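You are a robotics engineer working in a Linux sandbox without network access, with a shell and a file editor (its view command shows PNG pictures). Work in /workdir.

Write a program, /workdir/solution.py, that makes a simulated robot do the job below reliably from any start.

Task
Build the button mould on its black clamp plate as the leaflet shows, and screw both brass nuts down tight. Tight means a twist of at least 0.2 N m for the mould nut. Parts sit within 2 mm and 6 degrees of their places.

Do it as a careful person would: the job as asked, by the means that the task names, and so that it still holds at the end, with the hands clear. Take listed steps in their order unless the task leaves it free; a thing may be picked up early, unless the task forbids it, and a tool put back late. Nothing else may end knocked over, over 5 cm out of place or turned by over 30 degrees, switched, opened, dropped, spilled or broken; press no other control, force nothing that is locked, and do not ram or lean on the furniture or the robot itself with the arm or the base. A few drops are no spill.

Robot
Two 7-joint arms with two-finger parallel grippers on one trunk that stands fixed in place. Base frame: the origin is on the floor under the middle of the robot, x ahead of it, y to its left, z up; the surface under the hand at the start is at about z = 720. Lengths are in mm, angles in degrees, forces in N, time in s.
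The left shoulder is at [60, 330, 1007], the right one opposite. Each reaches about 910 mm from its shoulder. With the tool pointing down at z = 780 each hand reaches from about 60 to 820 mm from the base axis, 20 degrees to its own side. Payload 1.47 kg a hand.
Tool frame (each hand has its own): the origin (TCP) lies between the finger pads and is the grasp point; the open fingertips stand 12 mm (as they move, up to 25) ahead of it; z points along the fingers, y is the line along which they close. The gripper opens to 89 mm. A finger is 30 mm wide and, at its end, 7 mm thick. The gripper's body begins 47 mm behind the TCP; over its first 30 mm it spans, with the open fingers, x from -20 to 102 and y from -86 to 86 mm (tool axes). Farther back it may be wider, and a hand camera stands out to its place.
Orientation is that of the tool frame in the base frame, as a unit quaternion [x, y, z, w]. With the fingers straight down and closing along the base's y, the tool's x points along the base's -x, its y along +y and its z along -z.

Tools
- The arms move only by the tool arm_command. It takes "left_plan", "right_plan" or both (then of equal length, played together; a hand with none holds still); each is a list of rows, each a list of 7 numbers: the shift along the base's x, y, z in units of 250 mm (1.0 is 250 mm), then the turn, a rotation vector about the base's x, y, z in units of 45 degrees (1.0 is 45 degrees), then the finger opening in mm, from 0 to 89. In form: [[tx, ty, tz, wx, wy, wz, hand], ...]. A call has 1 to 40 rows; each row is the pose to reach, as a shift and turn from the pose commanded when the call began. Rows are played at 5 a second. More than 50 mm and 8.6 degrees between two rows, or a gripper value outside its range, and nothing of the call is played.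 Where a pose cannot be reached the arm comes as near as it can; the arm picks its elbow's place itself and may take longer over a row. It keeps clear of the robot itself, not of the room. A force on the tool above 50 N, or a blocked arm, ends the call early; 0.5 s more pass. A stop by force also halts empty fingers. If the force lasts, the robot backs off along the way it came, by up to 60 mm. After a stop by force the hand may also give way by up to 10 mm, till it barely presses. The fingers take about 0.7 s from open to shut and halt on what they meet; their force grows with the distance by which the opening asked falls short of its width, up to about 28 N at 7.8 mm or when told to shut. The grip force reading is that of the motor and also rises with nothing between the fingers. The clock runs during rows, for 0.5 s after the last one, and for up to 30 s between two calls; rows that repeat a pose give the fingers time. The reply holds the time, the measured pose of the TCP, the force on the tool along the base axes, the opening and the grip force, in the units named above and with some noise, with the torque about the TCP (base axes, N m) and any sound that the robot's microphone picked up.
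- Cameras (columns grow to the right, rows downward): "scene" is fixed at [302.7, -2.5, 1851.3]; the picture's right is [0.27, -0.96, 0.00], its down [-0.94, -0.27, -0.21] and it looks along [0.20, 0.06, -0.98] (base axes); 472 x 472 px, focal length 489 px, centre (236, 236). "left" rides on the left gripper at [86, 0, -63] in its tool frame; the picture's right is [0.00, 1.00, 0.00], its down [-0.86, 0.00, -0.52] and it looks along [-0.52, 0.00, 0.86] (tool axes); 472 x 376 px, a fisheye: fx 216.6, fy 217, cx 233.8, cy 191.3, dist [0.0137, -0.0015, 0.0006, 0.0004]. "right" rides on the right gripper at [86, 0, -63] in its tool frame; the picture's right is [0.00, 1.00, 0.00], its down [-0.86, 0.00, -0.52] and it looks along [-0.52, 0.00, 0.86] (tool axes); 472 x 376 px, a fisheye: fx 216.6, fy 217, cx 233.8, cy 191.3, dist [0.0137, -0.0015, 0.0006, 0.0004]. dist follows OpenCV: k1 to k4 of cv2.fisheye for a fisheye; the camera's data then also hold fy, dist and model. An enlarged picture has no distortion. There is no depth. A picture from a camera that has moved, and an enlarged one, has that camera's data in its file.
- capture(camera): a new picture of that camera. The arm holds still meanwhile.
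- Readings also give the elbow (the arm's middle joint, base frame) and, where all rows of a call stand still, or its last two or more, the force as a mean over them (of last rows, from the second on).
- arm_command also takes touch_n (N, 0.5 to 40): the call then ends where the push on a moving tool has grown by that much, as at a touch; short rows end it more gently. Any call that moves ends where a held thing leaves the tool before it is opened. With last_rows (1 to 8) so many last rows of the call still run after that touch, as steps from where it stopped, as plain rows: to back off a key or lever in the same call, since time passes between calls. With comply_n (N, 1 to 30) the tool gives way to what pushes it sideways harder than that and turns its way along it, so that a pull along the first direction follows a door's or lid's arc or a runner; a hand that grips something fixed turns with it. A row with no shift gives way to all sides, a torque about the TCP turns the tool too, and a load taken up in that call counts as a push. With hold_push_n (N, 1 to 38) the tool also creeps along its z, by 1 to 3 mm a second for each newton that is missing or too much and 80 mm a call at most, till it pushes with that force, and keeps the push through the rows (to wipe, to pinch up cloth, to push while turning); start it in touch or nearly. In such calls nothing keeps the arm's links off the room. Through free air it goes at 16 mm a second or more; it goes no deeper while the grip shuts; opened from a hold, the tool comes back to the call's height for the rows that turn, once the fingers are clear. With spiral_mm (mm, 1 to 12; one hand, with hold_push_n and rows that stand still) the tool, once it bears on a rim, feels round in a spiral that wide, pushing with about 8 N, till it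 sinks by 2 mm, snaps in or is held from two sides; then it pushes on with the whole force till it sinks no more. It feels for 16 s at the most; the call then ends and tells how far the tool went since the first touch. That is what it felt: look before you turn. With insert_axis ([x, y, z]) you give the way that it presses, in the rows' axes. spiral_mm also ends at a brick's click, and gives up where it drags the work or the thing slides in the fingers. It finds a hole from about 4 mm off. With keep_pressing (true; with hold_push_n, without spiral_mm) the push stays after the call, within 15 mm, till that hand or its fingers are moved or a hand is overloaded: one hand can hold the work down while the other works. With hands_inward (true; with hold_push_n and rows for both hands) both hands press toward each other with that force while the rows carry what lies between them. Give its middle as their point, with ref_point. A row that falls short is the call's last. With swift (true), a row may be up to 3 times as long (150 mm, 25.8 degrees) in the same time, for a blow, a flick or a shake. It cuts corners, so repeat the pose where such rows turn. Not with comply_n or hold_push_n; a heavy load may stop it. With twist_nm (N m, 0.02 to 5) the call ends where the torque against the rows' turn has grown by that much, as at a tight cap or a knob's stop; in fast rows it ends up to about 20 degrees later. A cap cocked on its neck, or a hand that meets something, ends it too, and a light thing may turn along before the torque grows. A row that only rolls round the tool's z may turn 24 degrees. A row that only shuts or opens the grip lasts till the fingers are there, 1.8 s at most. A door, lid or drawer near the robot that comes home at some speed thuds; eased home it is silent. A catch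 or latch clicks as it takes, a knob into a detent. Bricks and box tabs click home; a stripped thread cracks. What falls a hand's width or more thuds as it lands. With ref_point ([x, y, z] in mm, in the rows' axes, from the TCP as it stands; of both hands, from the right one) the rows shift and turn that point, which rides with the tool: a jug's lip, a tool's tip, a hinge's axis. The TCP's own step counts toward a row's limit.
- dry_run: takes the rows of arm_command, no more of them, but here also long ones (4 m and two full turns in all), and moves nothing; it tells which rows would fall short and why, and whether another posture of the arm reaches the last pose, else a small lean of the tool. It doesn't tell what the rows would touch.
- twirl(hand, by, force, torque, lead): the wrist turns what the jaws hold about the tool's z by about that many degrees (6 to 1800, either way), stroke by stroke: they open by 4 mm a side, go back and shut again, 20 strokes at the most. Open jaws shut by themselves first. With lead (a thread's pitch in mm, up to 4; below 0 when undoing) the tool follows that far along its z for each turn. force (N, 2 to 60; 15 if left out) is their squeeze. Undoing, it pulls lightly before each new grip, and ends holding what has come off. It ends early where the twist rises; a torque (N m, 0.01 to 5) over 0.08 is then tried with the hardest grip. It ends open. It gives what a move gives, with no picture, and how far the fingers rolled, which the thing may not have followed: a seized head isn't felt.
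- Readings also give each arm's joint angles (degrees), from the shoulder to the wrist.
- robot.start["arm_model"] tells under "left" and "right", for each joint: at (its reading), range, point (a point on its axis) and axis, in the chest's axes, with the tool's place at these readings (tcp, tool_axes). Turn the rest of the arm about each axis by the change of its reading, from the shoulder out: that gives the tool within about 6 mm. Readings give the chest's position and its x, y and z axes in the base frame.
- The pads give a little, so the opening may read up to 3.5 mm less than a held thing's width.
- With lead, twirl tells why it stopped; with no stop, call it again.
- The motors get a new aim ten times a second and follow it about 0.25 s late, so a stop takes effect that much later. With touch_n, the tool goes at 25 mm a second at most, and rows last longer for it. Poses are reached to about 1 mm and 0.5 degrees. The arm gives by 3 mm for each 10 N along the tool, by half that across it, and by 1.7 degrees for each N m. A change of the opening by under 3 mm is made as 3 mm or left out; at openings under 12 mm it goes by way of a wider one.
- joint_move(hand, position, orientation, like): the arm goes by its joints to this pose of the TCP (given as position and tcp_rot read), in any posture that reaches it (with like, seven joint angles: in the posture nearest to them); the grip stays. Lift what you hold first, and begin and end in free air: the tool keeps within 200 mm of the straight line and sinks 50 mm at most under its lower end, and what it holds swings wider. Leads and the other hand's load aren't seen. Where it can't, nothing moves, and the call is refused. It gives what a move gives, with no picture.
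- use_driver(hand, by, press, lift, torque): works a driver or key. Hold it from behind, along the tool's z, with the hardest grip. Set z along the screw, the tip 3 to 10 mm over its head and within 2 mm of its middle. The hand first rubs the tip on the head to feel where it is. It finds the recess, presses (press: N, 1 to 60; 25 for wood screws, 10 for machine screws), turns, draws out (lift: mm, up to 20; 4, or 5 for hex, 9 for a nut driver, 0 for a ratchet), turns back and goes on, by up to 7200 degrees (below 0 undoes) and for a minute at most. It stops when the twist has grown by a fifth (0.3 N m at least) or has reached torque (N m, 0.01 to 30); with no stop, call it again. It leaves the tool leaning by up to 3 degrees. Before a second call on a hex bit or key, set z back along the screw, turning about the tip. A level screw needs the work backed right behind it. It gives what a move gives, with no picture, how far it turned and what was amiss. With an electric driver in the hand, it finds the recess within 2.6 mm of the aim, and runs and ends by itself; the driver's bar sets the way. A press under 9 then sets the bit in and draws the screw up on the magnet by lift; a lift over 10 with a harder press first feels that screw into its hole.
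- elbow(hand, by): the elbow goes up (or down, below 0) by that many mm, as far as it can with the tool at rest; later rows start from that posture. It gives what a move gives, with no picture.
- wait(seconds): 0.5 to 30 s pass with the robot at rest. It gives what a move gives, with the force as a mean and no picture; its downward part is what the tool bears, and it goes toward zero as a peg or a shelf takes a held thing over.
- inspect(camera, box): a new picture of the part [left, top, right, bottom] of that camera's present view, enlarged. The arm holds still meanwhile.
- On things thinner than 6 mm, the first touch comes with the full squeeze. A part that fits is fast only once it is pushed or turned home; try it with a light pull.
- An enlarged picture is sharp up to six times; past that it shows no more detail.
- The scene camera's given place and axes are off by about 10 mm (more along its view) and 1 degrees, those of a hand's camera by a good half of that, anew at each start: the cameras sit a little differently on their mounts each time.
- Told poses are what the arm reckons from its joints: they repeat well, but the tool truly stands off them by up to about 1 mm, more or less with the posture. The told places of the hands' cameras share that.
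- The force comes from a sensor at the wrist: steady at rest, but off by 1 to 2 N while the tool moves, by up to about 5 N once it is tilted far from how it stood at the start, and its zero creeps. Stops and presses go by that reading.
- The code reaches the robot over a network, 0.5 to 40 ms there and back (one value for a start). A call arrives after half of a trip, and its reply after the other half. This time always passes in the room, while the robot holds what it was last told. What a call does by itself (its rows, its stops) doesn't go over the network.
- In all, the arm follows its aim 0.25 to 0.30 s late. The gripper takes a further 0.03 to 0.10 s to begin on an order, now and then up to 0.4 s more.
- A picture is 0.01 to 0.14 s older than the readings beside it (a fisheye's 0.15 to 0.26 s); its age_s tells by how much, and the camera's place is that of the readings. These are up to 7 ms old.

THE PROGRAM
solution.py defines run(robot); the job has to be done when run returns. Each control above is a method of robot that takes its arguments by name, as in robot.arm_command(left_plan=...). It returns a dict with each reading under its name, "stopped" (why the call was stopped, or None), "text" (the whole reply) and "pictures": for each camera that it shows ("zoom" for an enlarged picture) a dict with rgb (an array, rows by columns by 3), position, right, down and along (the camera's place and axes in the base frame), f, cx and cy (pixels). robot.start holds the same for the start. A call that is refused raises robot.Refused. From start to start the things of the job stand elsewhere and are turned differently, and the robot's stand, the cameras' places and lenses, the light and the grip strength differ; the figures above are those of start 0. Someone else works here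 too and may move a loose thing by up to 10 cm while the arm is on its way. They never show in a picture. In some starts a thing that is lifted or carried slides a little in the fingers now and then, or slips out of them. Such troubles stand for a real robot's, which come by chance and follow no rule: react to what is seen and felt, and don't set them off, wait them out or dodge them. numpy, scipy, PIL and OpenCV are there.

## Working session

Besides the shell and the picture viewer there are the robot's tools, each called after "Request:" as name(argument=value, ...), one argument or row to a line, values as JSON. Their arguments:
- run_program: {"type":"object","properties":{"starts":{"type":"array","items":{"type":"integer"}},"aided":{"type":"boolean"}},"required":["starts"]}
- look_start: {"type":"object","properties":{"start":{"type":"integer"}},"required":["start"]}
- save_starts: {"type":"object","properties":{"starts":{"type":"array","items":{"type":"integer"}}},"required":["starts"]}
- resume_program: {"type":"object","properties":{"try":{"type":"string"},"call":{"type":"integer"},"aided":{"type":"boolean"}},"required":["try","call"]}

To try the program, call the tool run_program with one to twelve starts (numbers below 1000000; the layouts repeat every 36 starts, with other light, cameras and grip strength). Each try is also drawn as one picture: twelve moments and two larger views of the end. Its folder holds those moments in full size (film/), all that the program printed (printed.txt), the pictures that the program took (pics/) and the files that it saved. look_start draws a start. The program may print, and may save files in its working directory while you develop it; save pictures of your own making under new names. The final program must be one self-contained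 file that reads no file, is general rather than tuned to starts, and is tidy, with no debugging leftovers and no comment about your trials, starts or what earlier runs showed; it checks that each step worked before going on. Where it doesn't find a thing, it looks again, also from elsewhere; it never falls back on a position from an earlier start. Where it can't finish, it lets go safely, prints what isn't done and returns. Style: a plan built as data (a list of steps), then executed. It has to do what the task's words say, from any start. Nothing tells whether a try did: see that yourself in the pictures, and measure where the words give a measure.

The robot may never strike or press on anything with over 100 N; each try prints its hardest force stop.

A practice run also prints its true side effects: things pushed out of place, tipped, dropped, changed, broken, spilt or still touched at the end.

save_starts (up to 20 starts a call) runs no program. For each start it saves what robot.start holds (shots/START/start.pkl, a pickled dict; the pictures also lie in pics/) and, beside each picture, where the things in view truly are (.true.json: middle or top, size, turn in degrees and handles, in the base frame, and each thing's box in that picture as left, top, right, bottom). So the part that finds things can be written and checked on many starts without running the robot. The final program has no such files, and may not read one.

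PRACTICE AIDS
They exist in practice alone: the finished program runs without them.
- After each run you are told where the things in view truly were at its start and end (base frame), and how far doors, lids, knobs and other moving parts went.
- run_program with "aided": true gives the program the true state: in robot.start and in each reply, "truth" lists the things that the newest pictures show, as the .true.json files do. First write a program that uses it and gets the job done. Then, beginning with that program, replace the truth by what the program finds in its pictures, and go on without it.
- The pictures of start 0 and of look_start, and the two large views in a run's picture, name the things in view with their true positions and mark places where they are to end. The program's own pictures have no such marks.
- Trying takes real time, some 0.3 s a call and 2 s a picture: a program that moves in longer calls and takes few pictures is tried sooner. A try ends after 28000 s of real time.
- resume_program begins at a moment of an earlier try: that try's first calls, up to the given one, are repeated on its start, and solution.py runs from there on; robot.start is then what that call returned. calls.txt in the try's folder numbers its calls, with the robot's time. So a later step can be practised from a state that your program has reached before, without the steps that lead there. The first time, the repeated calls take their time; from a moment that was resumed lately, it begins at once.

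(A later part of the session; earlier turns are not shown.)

View /workdir/runs/003_start0/leaf0.png

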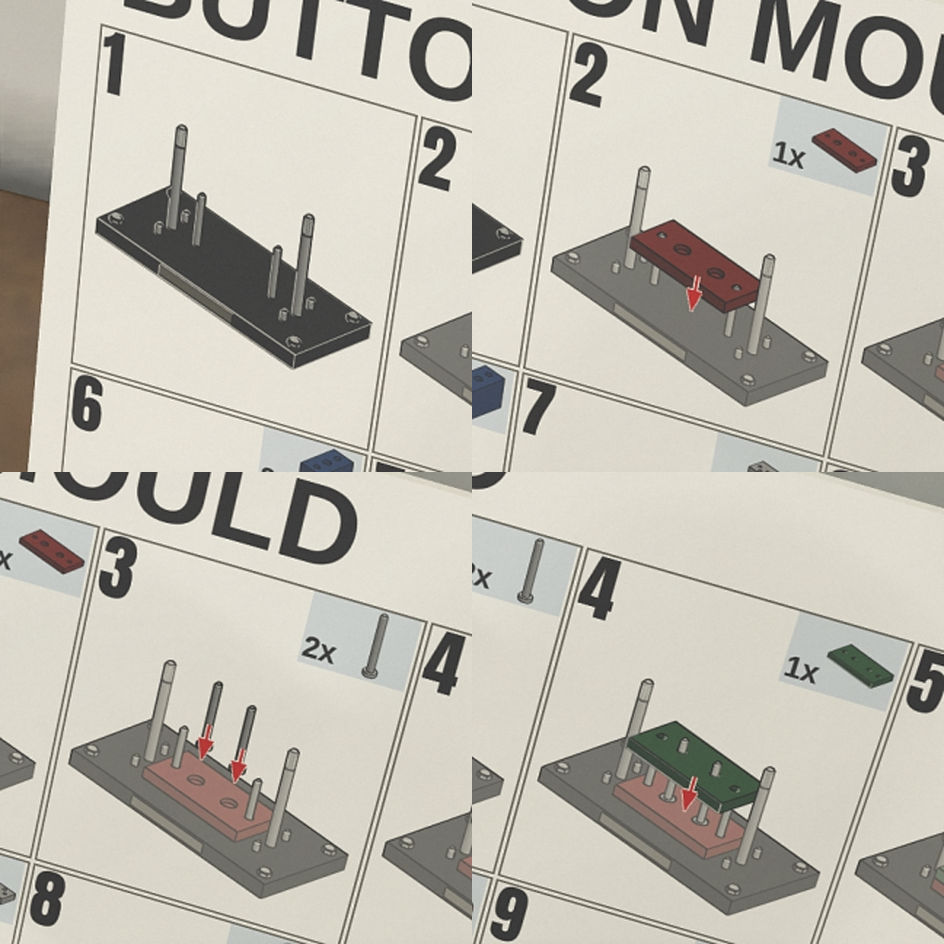

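View /workdir/runs/003_start0/leaf4.png

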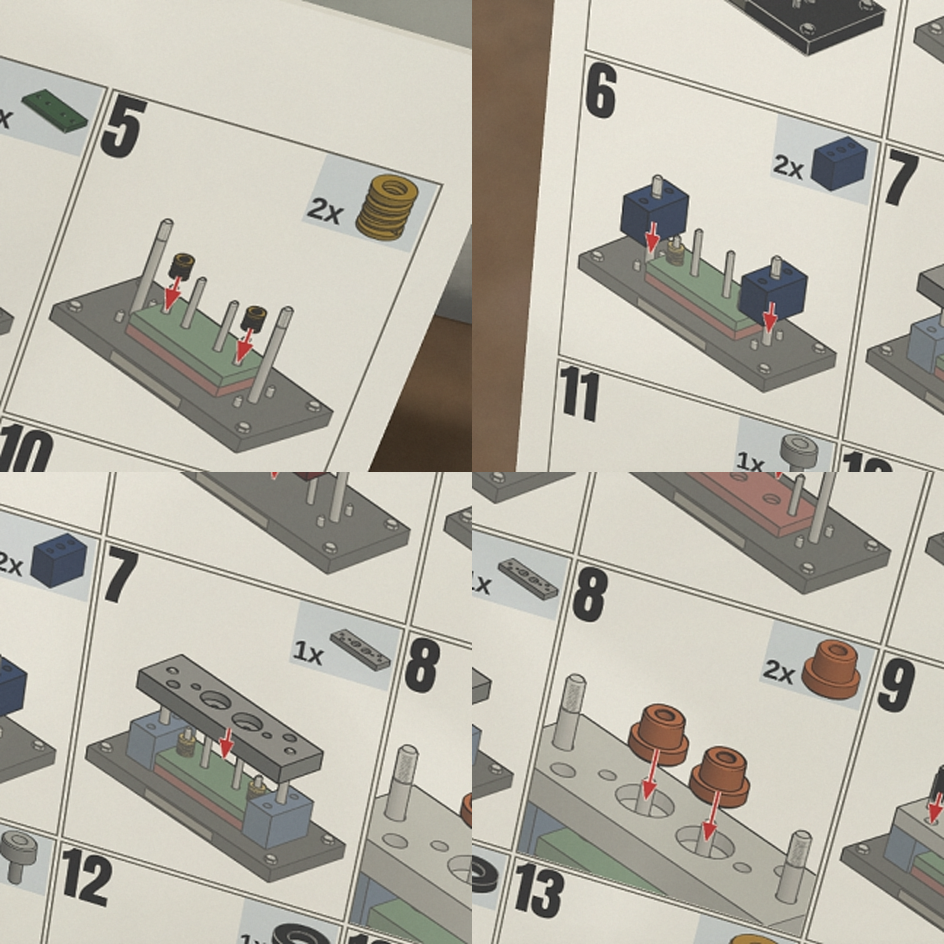

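View /workdir/runs/003_start0/leaf8.png

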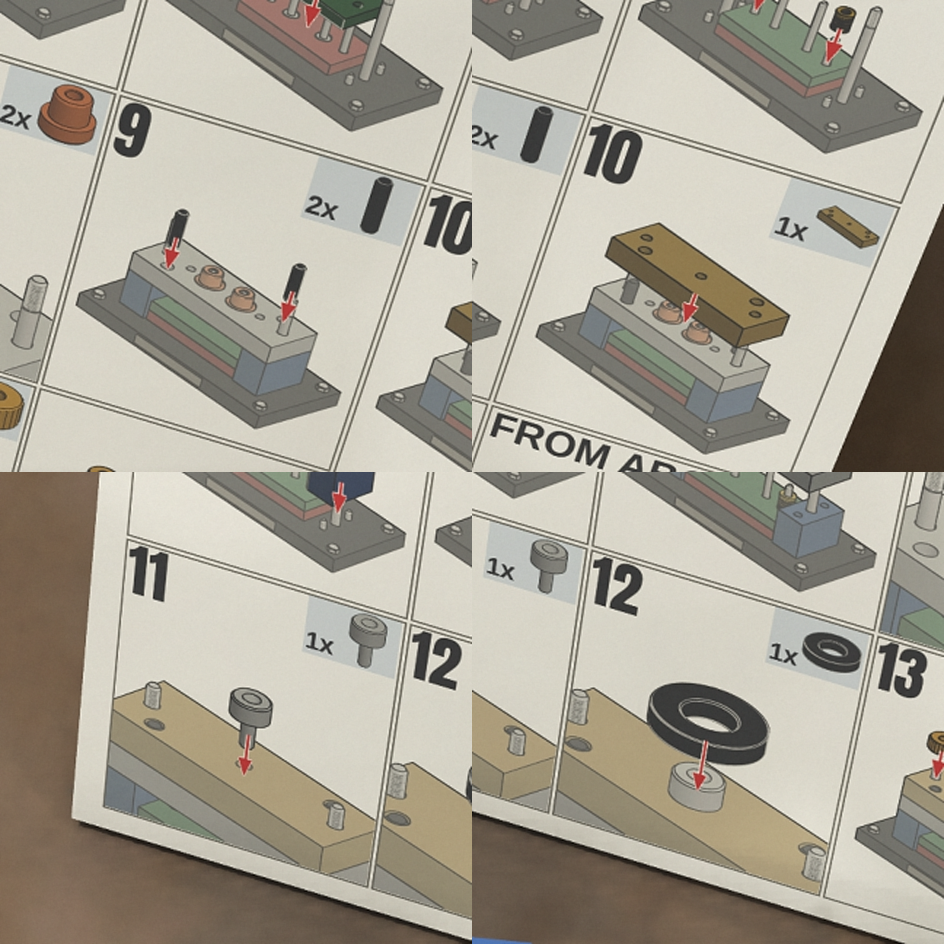

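View /workdir/runs/003_start0/leaf12.png

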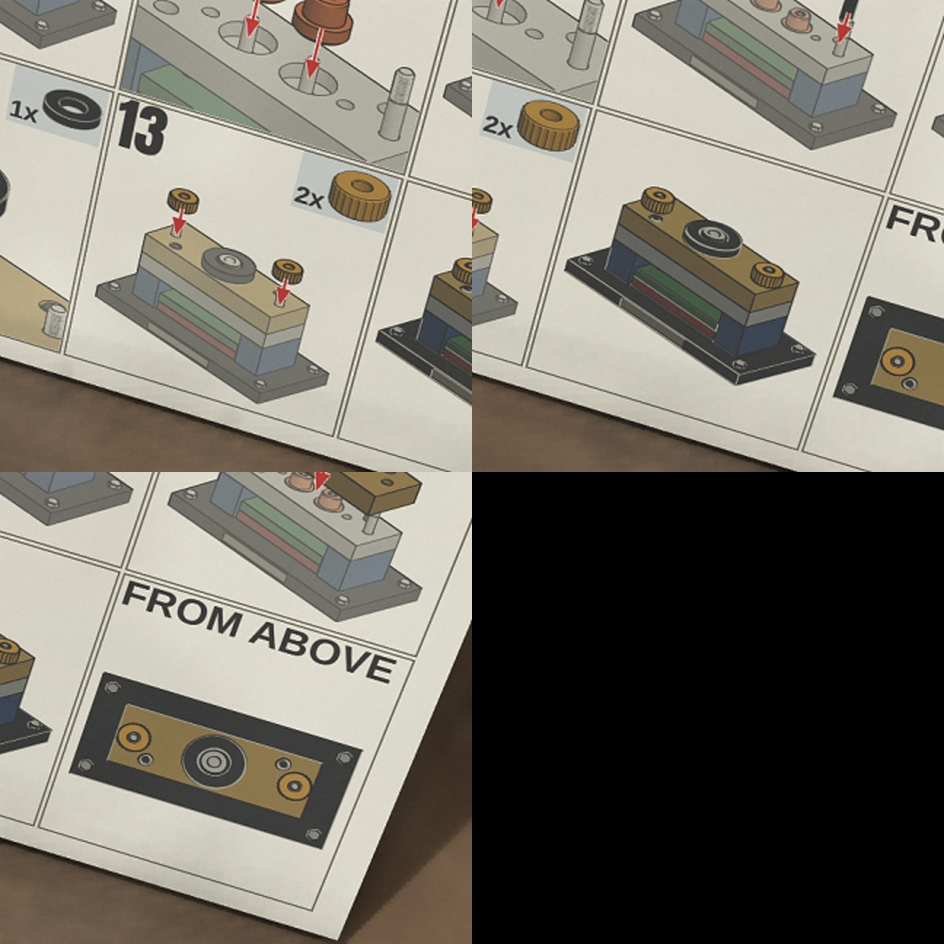

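```bash
cd /workdir; cat > /tmp/a.py <<'EOF'
import json, pickle, numpy as np
from PIL import Image
for s in range(18):
    d={}
    for c in ('scene','left','right'):
        for t in json.load(open(f'shots/{s}/pics/000_{c}.true.json'))['things']:
            d[(t['name'],tuple(t['centre']))]=t
    st=pickle.load(open(f'shots/{s}/start.pkl','rb'))
    print('==',s, st['left_position'], st['right_position'], st['chest position'], st['pictures']['scene']['position'], st['pictures']['scene']['along'],st['pictures']['scene']['f'], st['pictures']['left']['f'])
    for k,t in sorted(d.items()):
        print('  ',t['name'],t['centre'],t['size'],t['yaw'],t['tilt'],t['foot_top_z'],{k:v for k,v in t.items() if k not in('name','centre','size','yaw','tilt','foot_top_z','box')} or '')
ims=[np.array(Image.open(f'shots/{s}/pics/000_scene.png').convert('RGB')) for s in range(18)]
for k in range(2):
    Image.fromarray(np.vstack([np.hstack(ims[9*k+3*i:9*k+3*i+3]) for i in range(3)])).save(f'/tmp/m{k}.png')
EOF
python3 /tmp/a.py | head -130
```

```text
== 0 [361.8, 150.6, 1100.0] [382.1, -86.5, 1109.3] [-0.2, -0.1, 1007.2] [ 302.7   -2.5 1851.3] [ 0.1973  0.0559 -0.9787] 489.1 216.6
   cavity plate [572.0, -297.0, 731.0] [152.0, 54.0, 22.0] -164.0 0 [720.0, 742.0] 
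   core insert [371.0, -15.0, 730.0] [24.0, 24.0, 20.0] -139.0 0 [720.0, 740.0] 
   core insert [864.0, -176.0, 730.0] [24.0, 24.0, 20.0] 170.0 0 [720.0, 740.0] 
   core plate [578.0, 262.0, 729.0] [152.0, 54.0, 18.0] 164.0 0 [720.0, 738.0] 
   ejector pin [735.0, 84.0, 754.0] [12.0, 12.0, 60.0] -90.0 0 [724.0, 783.0] 
   ejector pin [735.0, 132.0, 754.0] [12.0, 12.0, 60.0] -90.0 0 [724.0, 783.0] 
   ejector plate [343.0, 226.0, 725.0] [96.0, 50.0, 10.0] -14.0 0 [720.0, 730.0] 
   guide pillar [450.0, 86.0, 738.0] [10.0, 10.0, 36.0] 80.0 0 [720.0, 756.0] 
   guide pillar [711.0, -209.0, 738.0] [10.0, 10.0, 36.0] -102.0 0 [720.0, 756.0] 
   locating ring [632.0, -182.0, 725.0] [48.0, 48.0, 10.0] -56.0 0 [720.0, 730.0] 
   retainer plate [615.0, 475.0, 725.0] [96.0, 50.0, 10.0] -145.0 0 [720.0, 730.0] 
   return spring [485.0, -148.0, 728.0] [14.0, 14.0, 16.0] -48.0 0 [720.0, 736.0] 
   return spring [674.0, -97.0, 728.0] [14.0, 14.0, 16.0] -150.0 0 [720.0, 736.0] 
   riser block [734.0, 213.0, 738.0] [26.0, 54.0, 36.0] -170.0 0 [720.0, 756.0] 
   riser block [762.0, 376.0, 738.0] [26.0, 54.0, 36.0] 140.0 0 [720.0, 756.0] 
   sprue bush [672.0, -4.0, 737.0] [22.0, 22.0, 34.0] 141.0 0 [720.0, 754.0] 
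== 1 [402.3, 228.9, 1103.8] [374.7, -114.4, 1102.8] [-0.0, 0.1, 1006.9] [ 372.7 -110.9 1784.3] [ 0.1153  0.2583 -0.9592] 437.2 216.6
   cavity plate [386.0, 59.0, 731.0] [152.0, 54.0, 22.0] -82.0 0 [720.0, 742.0] 
   core insert [438.0, -99.0, 730.0] [24.0, 24.0, 20.0] 71.0 0 [720.0, 740.0] 
   core insert [677.0, 57.0, 730.0] [24.0, 24.0, 20.0] 115.0 0 [720.0, 740.0] 
   core plate [620.0, 387.0, 729.0] [152.0, 54.0, 18.0] -80.0 0 [720.0, 738.0] 
   ejector plate [381.0, 263.0, 725.0] [96.0, 50.0, 10.0] -82.0 0 [720.0, 730.0] 
   guide pillar [535.0, 283.0, 738.0] [10.0, 10.0, 36.0] 75.0 0 [720.0, 756.0] 
   guide pillar [683.0, 136.0, 738.0] [10.0, 10.0, 36.0] 146.0 0 [720.0, 756.0] 
   locating ring [700.0, -139.0, 725.0] [48.0, 48.0, 10.0] -50.0 0 [720.0, 730.0] 
   mould nut [459.0, -255.0, 727.0] [26.0, 26.0, 13.0] -4.0 0 [720.0, 733.0] 
   mould nut [623.0, -77.0, 727.0] [26.0, 26.0, 13.0] 88.0 0 [720.0, 733.0] 
   retainer plate [348.0, 448.0, 725.0] [96.0, 50.0, 10.0] 170.0 0 [720.0, 730.0] 
   return spring [466.0, 308.0, 728.0] [14.0, 14.0, 16.0] -140.0 0 [720.0, 736.0] 
   return spring [789.0, -9.0, 728.0] [14.0, 14.0, 16.0] 25.0 0 [720.0, 736.0] 
   riser block [505.0, 376.0, 738.0] [26.0, 54.0, 36.0] -84.0 0 [720.0, 756.0] 
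   riser block [745.0, 389.0, 738.0] [26.0, 54.0, 36.0] -80.0 0 [720.0, 756.0] 
   sprue bush [565.0, -248.0, 737.0] [22.0, 22.0, 34.0] -108.0 0 [720.0, 754.0] 
== 2 [404.5, 225.1, 1092.8] [423.6, -187.5, 1083.0] [0.0, -0.1, 1007.0] [ 331.6  303.1 1808.3] [ 0.1372 -0.2771 -0.951 ] 486.1 216.6
   cavity plate [609.0, -319.0, 731.0] [152.0, 54.0, 22.0] -11.0 0 [720.0, 742.0] 
   core insert [427.0, -146.0, 730.0] [24.0, 24.0, 20.0] -15.0 0 [720.0, 740.0] 
   core insert [756.0, -193.0, 730.0] [24.0, 24.0, 20.0] -155.0 0 [720.0, 740.0] 
   core plate [629.0, 237.0, 729.0] [152.0, 54.0, 18.0] -91.0 0 [720.0, 738.0] 
   ejector pin [735.0, 34.0, 754.0] [12.0, 12.0, 60.0] -90.0 0 [724.0, 783.0] 
   ejector pin [735.0, 82.0, 754.0] [12.0, 12.0, 60.0] -90.0 0 [724.0, 783.0] 
   ejector plate [341.0, 48.0, 725.0] [96.0, 50.0, 10.0] 178.0 0 [720.0, 730.0] 
   guide pillar [511.0, 261.0, 738.0] [10.0, 10.0, 36.0] -36.0 0 [720.0, 756.0] 
   guide pillar [571.0, 186.0, 738.0] [10.0, 10.0, 36.0] -45.0 0 [720.0, 756.0] 
   locating ring [608.0, -193.0, 725.0] [48.0, 48.0, 10.0] -73.0 0 [720.0, 730.0] 
   retainer plate [524.0, 405.0, 725.0] [96.0, 50.0, 10.0] 15.0 0 [720.0, 730.0] 
   return spring [559.0, 343.0, 728.0] [14.0, 14.0, 16.0] -100.0 0 [720.0, 736.0] 
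   return spring [685.0, -186.0, 728.0] [14.0, 14.0, 16.0] 30.0 0 [720.0, 736.0] 
   riser block [708.0, 321.0, 738.0] [26.0, 54.0, 36.0] -88.0 0 [720.0, 756.0] 
   riser block [768.0, 174.0, 738.0] [26.0, 54.0, 36.0] 164.0 0 [720.0, 756.0] 
   sprue bush [530.0, -113.0, 737.0] [22.0, 22.0, 34.0] -11.0 0 [720.0, 754.0] 
== 3 [448.3, 114.7, 1011.0] [401.4, -230.3, 1061.5] [-0.1, -0.1, 1007.0] [  99.5   53.3 2175. ] [ 0.2782 -0.055  -0.959 ] 648.4 216.6
   cavity plate [607.0, -361.0, 731.0] [152.0, 54.0, 22.0] -159.0 0 [720.0, 742.0] 
   core insert [609.0, -248.0, 730.0] [24.0, 24.0, 20.0] -13.0 0 [720.0, 740.0] 
   core insert [754.0, -412.0, 730.0] [24.0, 24.0, 20.0] -15.0 0 [720.0, 740.0] 
   core plate [599.0, 260.0, 729.0] [152.0, 54.0, 18.0] 80.0 0 [720.0, 738.0] 
   ejector pin [735.0, -66.0, 754.0] [12.0, 12.0, 60.0] -90.0 0 [724.0, 783.0] 
   ejector pin [735.0, -18.0, 754.0] [12.0, 12.0, 60.0] -90.0 0 [724.0, 783.0] 
   ejector plate [492.0, 25.0, 725.0] [96.0, 50.0, 10.0] 7.0 0 [720.0, 730.0] 
   guide pillar [519.0, -121.0, 738.0] [10.0, 10.0, 36.0] 82.0 0 [720.0, 756.0] 
   guide pillar [619.0, 39.0, 738.0] [10.0, 10.0, 36.0] 98.0 0 [720.0, 756.0] 
   locating ring [436.0, -304.0, 725.0] [48.0, 48.0, 10.0] 137.0 0 [720.0, 730.0] 
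   retainer plate [726.0, 291.0, 725.0] [96.0, 50.0, 10.0] -131.0 0 [720.0, 730.0] 
   return spring [400.0, -9.0, 728.0] [14.0, 14.0, 16.0] 37.0 0 [720.0, 736.0] 
   return spring [488.0, -206.0, 728.0] [14.0, 14.0, 16.0] 168.0 0 [720.0, 736.0] 
   riser block [362.0, 128.0, 738.0] [26.0, 54.0, 36.0] 146.0 0 [720.0, 756.0] 
   riser block [474.0, 111.0, 738.0] [26.0, 54.0, 36.0] -93.0 0 [720.0, 756.0] 
   sprue bush [362.0, -376.0, 737.0] [22.0, 22.0, 34.0] 9.0 0 [720.0, 754.0] 
== 4 [366.3, 138.1, 1105.4] [397.5, -237.1, 1059.6] [0.1, -0.0, 1007.1] [ 339.5 -145.1 1827.4] [ 0.2004  0.0738 -0.9769] 494.0 216.6
   cavity plate [590.0, -449.0, 731.0] [152.0, 54.0, 22.0] 2.0 0 [720.0, 742.0] 
   core insert [512.0, -61.0, 730.0] [24.0, 24.0, 20.0] -86.0 0 [720.0, 740.0] 
   core insert [790.0, 76.0, 730.0] [24.0, 24.0, 20.0] 132.0 0 [720.0, 740.0] 
   core plate [708.0, 175.0, 729.0] [152.0, 54.0, 18.0] 104.0 0 [720.0, 738.0] 
   ejector pin [785.0, -16.0, 754.0] [12.0, 12.0, 60.0] -90.0 0 [724.0, 783.0] 
   ejector pin [785.0, 32.0, 754.0] [12.0, 12.0, 60.0] -90.0 0 [724.0, 783.0] 
   ejector plate [579.0, 208.0, 725.0] [96.0, 50.0, 10.0] -103.0 0 [720.0, 730.0] 
   guide pillar [585.0, -212.0, 738.0] [10.0, 10.0, 36.0] -23.0 0 [720.0, 756.0] 
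   guide pillar [696.0, -354.0, 738.0] [10.0, 10.0, 36.0] -10.0 0 [720.0, 756.0] 
   locating ring [711.0, -403.0, 725.0] [48.0, 48.0, 10.0] 173.0 0 [720.0, 730.0] 
   retainer plate [640.0, 326.0, 725.0] [96.0, 50.0, 10.0] -5.0 0 [720.0, 730.0] 
   return spring [571.0, -145.0, 728.0] [14.0, 14.0, 16.0] 130.0 0 [720.0, 736.0] 
   return spring [845.0, 213.0, 728.0] [14.0, 14.0, 16.0] 107.0 0 [720.0, 736.0] 
   riser block [387.0, 98.0, 738.0] [26.0, 54.0, 36.0] -84.0 0 [720.0, 756.0] 
   riser block [555.0, 22.0, 738.0] [26.0, 54.0, 36.0] 179.0 0 [720.0, 756.0] 
   sprue bush [455.0, -81.0, 737.0] [22.0, 22.0, 34.0] -33.0 0 [720.0, 754.0] 
== 5 [409.3, 217.0, 1070.7] [495.7, -95.5, 1037.5] [-0.1, 0.1, 1007.0] [ 338.9  -12.8 1810.4] [ 0.2198  0.05   -0.9743] 591.4 216.6
   cavity plate [588.0, -275.0, 731.0] [152.0, 54.0, 22.0] -115.0 0 [720.0, 742.0] 
   core insert [431.0, -223.0, 730.0] [24.0, 24.0, 20.0] -4.0 0 [720.0, 740.0] 
   core insert [737.0, 159.0, 730.0] [24.0, 24.0, 20.0] -80.0 0 [720.0, 740.0] 
   core plate [784.0, 361.0, 729.0] [152.0, 54.0, 18.0] 165.0 0 [720.0, 738.0] 
   ejector pin [735.0, 34.0, 754.0] [12.0, 12.0, 60.0] -90.0 0 [724.0, 783.0] 
   ejector pin [735.0, 82.0, 754.0] [12.0, 12.0, 60.0] -90.0 0 [724.0, 783.0] 
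   ejector plate [583.0, 272.0, 725.0] [96.0, 50.0, 10.0] 175.0 0 [720.0, 730.0] 
   guide pillar [531.0, 2.0, 738.0] [10.0, 10.0, 36.0] 106.0 0 [720.0, 756.0] 
   guide pillar [667.0, -256.0, 738.0] [10.0, 10.0, 36.0] 10.0 0 [720.0, 756.0] 
   locating ring [799.0, -252.0, 725.0] [48.0, 48.0, 10.0] -74.0 0 [720.0, 730.0] 
   retainer plate [329.0, 326.0, 725.0] [96.0, 50.0, 10.0] 100.0 0 [720.0, 730.0] 
   return spring [464.0, 24.0, 728.0] [14.0, 14.0, 16.0] 143.0 0 [720.0, 736.0] 
   return spring [592.0, -141.0, 728.0] [14.0, 14.0, 16.0] -117.0 0 [720.0, 736.0] 
   riser block [561.0, 391.0, 738.0] [26.0, 54.0, 36.0] 127.0 0 [720.0, 756.0] 
   riser block [677.0, 97.0, 738.0] [26.0, 54.0, 36.0] -2.0 0 [720.0, 756.0] 
   sprue bush [327.0, -95.0, 737.0] [22.0, 22.0, 34.0] 121.0 0 [720.0, 754.0] 
== 6 [380.9, 88.7, 1071.6] [343.2, -188.7, 1111.6] [-0.1, 0.0, 1006.9] [ 453.3  -74.4 1808.3] [ 0.1279  0.0397 -0.991 ] 475.7 216.6
   cavity plate [518.0, -181.0, 731.0] [152.0, 54.0, 22.0] -14.0 0 [720.0, 742.0] 
   core insert [620.0, -10.0, 730.0] [24.0, 24.0, 20.0] 119.0 0 [720.0, 740.0] 
   core insert [637.0, -187.0, 730.0] [24.0, 24.0, 20.0] -82.0 0 [720.0, 740.0] 
   core plate [713.0, 147.0, 729.0] [152.0, 54.0, 18.0] -70.0 0 [720.0, 738.0] 
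   ejector pin [835.0, -66.0, 754.0] [12.0, 12.0, 60.0] -90.0 0 [724.0, 783.0] 
   ejector pin [835.0, -18.0, 754.0] [12.0, 12.0, 60.0] -90.0 0 [724.0, 783.0] 
   ejector plate [509.0, -3.0, 725.0] [96.0, 50.0, 10.0] 76.0 0 [720.0, 730.0] 
   guide pillar [541.0, -335.0, 738.0] [10.0, 10.0, 36.0] 136.0 0 [720.0, 756.0] 
   guide pillar [605.0, -115.0, 738.0] [10.0, 10.0, 36.0] 178.0 0 [720.0, 756.0] 
   locating ring [743.0, -310.0, 725.0] [48.0, 48.0, 10.0] 68.0 0 [720.0, 730.0] 
   retainer plate [513.0, 173.0, 725.0] [96.0, 50.0, 10.0] -98.0 0 [720.0, 730.0] 
   return spring [575.0, 289.0, 728.0] [14.0, 14.0, 16.0] 95.0 0 [720.0, 736.0] 
   return spring [701.0, 35.0, 728.0] [14.0, 14.0, 16.0] 162.0 0 [720.0, 736.0] 
   riser block [645.0, 272.0, 738.0] [26.0, 54.0, 36.0] -64.0 0 [720.0, 756.0] 
   riser block [882.0, 121.0, 738.0] [26.0, 54.0, 36.0] -162.0 0 [720.0, 756.0] 
   sprue bush [598.0, -350.0, 737.0] [22.0, 22.0, 34.0] -126.0 0 [720.0, 754.0] 
== 7 [444.2, 129.4, 1050.2] [409.3, -215.9, 1051.8] [-0.1, -0.0, 1007.0] [ 210.2  188.1 2171.6] [ 0.2036 -0.1046 -0.9734] 628.4 216.6
   cavity plate [594.0, -214.0, 731.0] [152.0, 54.0, 22.0] 100.0 0 [720.0, 742.0] 
   core insert [692.0, 53.0, 730.0] [24.0, 24.0, 20.0] 55.0 0 [720.0, 740.0] 
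   core insert [702.0, -297.0, 730.0] [24.0, 24.0, 20.0] 105.0 0 [720.0, 740.0] 
   core plate [515.0, 183.0, 729.0] [152.0, 54.0, 18.0] -98.0 0 [720.0, 738.0] 
   ejector pin [735.0, 34.0, 754.0] [12.0, 12.0, 60.0] -90.0 0 [724.0, 783.0] 
   ejector pin [735.0, 82.0, 754.0] [12.0, 12.0, 60.0] -90.0 0 [724.0, 783.0] 
   ejector plate [625.0, 293.0, 725.0] [96.0, 50.0, 10.0] 142.0 0 [720.0, 730.0] 
   guide pillar [687.0, -101.0, 738.0] [10.0, 10.0, 36.0] -172.0 0 [720.0, 756.0] 
   guide pillar [734.0, 142.0, 738.0] [10.0, 10.0, 36.0] -101.0 0 [720.0, 756.0] 
   locating ring [374.0, -285.0, 725.0] [48.0, 48.0, 10.0] -124.0 0 [720.0, 730.0] Traceback (most recent call last):
  File "/tmp/a.py", line 11, in <module>
    print('  ',t['name'],t['centre'],t['size'],t['yaw'],t['tilt'],t['foot_top_z'],{k:v for k,v in t.items() if k not in('name','centre','size','yaw','tilt','foot_top_z','box')} or '')
    ~~~~~^^^^^^^^^^^^^^^^^^^^^^^^^^^^^^^^^^^^^^^^^^^^^^^^^^^^^^^^^^^^^^^^^^^^^^^^^^^^^^^^^^^^^^^^^^^^^^^^^^^^^^^^^^^^^^^^^^^^^^^^^^^^^^^^^^^^^^^^^^^^^^^^^^^^^^^^^^^^^^^^^^^^^^^^^^^^^^
BrokenPipeError: [Errno 32] Broken pipe
```

View /tmp/m0.png

```text
The path /tmp/m0.png does not exist. Please provide a valid path.
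```

View /tmp/m1.png

```text
The path /tmp/m1.png does not exist. Please provide a valid path.
```

```bash
cd /workdir; python3 /tmp/a.py > /tmp/a.txt; grep == /tmp/a.txt; grep -v == /tmp/a.txt | awk '{print $1,$2,$5,$6,$7,$8,$10,$11,$12,$13}' | sort | uniq -c; grep -E "ejector pin" /tmp/a.txt | awk '{print $3,$4}' | tr '\n' ' '
```

```text
== 0 [361.8, 150.6, 1100.0] [382.1, -86.5, 1109.3] [-0.2, -0.1, 1007.2] [ 302.7   -2.5 1851.3] [ 0.1973  0.0559 -0.9787] 489.1 216.6
== 1 [402.3, 228.9, 1103.8] [374.7, -114.4, 1102.8] [-0.0, 0.1, 1006.9] [ 372.7 -110.9 1784.3] [ 0.1153  0.2583 -0.9592] 437.2 216.6
== 2 [404.5, 225.1, 1092.8] [423.6, -187.5, 1083.0] [0.0, -0.1, 1007.0] [ 331.6  303.1 1808.3] [ 0.1372 -0.2771 -0.951 ] 486.1 216.6
== 3 [448.3, 114.7, 1011.0] [401.4, -230.3, 1061.5] [-0.1, -0.1, 1007.0] [  99.5   53.3 2175. ] [ 0.2782 -0.055  -0.959 ] 648.4 216.6
== 4 [366.3, 138.1, 1105.4] [397.5, -237.1, 1059.6] [0.1, -0.0, 1007.1] [ 339.5 -145.1 1827.4] [ 0.2004  0.0738 -0.9769] 494.0 216.6
== 5 [409.3, 217.0, 1070.7] [495.7, -95.5, 1037.5] [-0.1, 0.1, 1007.0] [ 338.9  -12.8 1810.4] [ 0.2198  0.05   -0.9743] 591.4 216.6
== 6 [380.9, 88.7, 1071.6] [343.2, -188.7, 1111.6] [-0.1, 0.0, 1006.9] [ 453.3  -74.4 1808.3] [ 0.1279  0.0397 -0.991 ] 475.7 216.6
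== 7 [444.2, 129.4, 1050.2] [409.3, -215.9, 1051.8] [-0.1, -0.0, 1007.0] [ 210.2  188.1 2171.6] [ 0.2036 -0.1046 -0.9734] 628.4 216.6
== 8 [373.7, 273.0, 1080.1] [370.6, -126.1, 1083.4] [-0.1, -0.2, 1007.0] [ 305.6  175.5 1864.5] [ 0.1991 -0.0275 -0.9796] 485.1 216.6
== 9 [427.2, 177.2, 1024.9] [367.0, -136.5, 1075.4] [-0.0, 0.0, 1006.9] [ 342.5  -82.  1868.1] [ 0.2154  0.0839 -0.9729] 499.7 216.6
== 10 [422.6, 188.9, 1047.1] [376.8, -106.6, 1067.2] [0.1, -0.1, 1007.1] [ 360.6 -143.5 1772.6] [ 0.1582  0.2328 -0.9596] 536.9 216.6
== 11 [460.4, 41.7, 982.4] [420.9, -317.7, 1030.3] [0.1, 0.1, 1006.9] [ 320.9  -10.7 1879.1] [ 0.1588 -0.0995 -0.9823] 447.9 216.6
== 12 [445.8, 124.0, 1013.5] [439.7, -265.2, 1006.8] [0.0, -0.2, 1007.0] [ 302.8 -173.5 1805. ] [ 0.2294  0.1094 -0.9672] 444.1 216.6
== 13 [439.3, 248.8, 1049.2] [428.6, -175.2, 1030.0] [-0.1, -0.1, 1007.0] [ 376.   132.5 1826.8] [ 0.1297 -0.0258 -0.9912] 510.5 216.6
== 14 [367.3, 135.0, 1093.2] [358.4, -158.1, 1107.1] [0.2, 0.0, 1006.8] [ 141.2 -469.2 2125.4] [ 0.2769  0.3258 -0.904 ] 648.4 216.6
== 15 [439.2, 145.7, 1011.4] [437.6, -150.8, 1035.4] [-0.0, 0.2, 1007.0] [ 280.2   38.9 1846.2] [ 0.2401  0.0151 -0.9706] 502.1 216.6
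== 16 [480.5, 233.3, 1009.0] [429.9, -171.8, 1009.5] [0.0, -0.1, 1007.0] [ 165.2 1123.6 1170.8] [ 0.3162 -0.9037 -0.2887] 648.4 216.6
== 17 [447.9, 248.5, 1040.0] [421.7, -191.3, 1024.3] [-0.0, 0.0, 1006.9] [ 364.  -157.4 1847.9] [ 0.1458  0.2177 -0.9651] 441.6 216.6
     18 cavity plate 731.0] [152.0, 54.0, 22.0] 0 [720.0, 742.0] 
     36 core insert 730.0] [24.0, 24.0, 20.0] 0 [720.0, 740.0] 
     18 core plate 729.0] [152.0, 54.0, 18.0] 0 [720.0, 738.0] 
     33 ejector pin 754.0] [12.0, 12.0, 60.0] 0 [724.0, 783.0] 
     18 ejector plate 725.0] [96.0, 50.0, 10.0] 0 [720.0, 730.0] 
     36 guide pillar 738.0] [10.0, 10.0, 36.0] 0 [720.0, 756.0] 
     18 locating ring 725.0] [48.0, 48.0, 10.0] 0 [720.0, 730.0] 
      3 mould nut 727.0] [26.0, 26.0, 13.0] 0 [720.0, 733.0] 
     18 retainer plate 725.0] [96.0, 50.0, 10.0] 0 [720.0, 730.0] 
     36 return spring 728.0] [14.0, 14.0, 16.0] 0 [720.0, 736.0] 
     36 riser block 738.0] [26.0, 54.0, 36.0] 0 [720.0, 756.0] 
     18 sprue bush 737.0] [22.0, 22.0, 34.0] 0 [720.0, 754.0] 
[735.0, 84.0, [735.0, 132.0, [735.0, 34.0, [735.0, 82.0, [735.0, -66.0, [735.0, -18.0, [785.0, -16.0, [785.0, 32.0, [735.0, 34.0, [735.0, 82.0, [835.0, -66.0, [835.0, -18.0, [735.0, 34.0, [735.0, 82.0, [735.0, 182.0, [735.0, 84.0, [735.0, 132.0, [735.0, 84.0, [735.0, 132.0, [735.0, -66.0, [735.0, -18.0, [735.0, -16.0, [735.0, 32.0, [785.0, 84.0, [785.0, 132.0, [735.0, -66.0, [735.0, -18.0, [735.0, 34.0, [735.0, 82.0, [735.0, -16.0, [735.0, 32.0, [785.0, 84.0, [785.0, 132.0, 
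```

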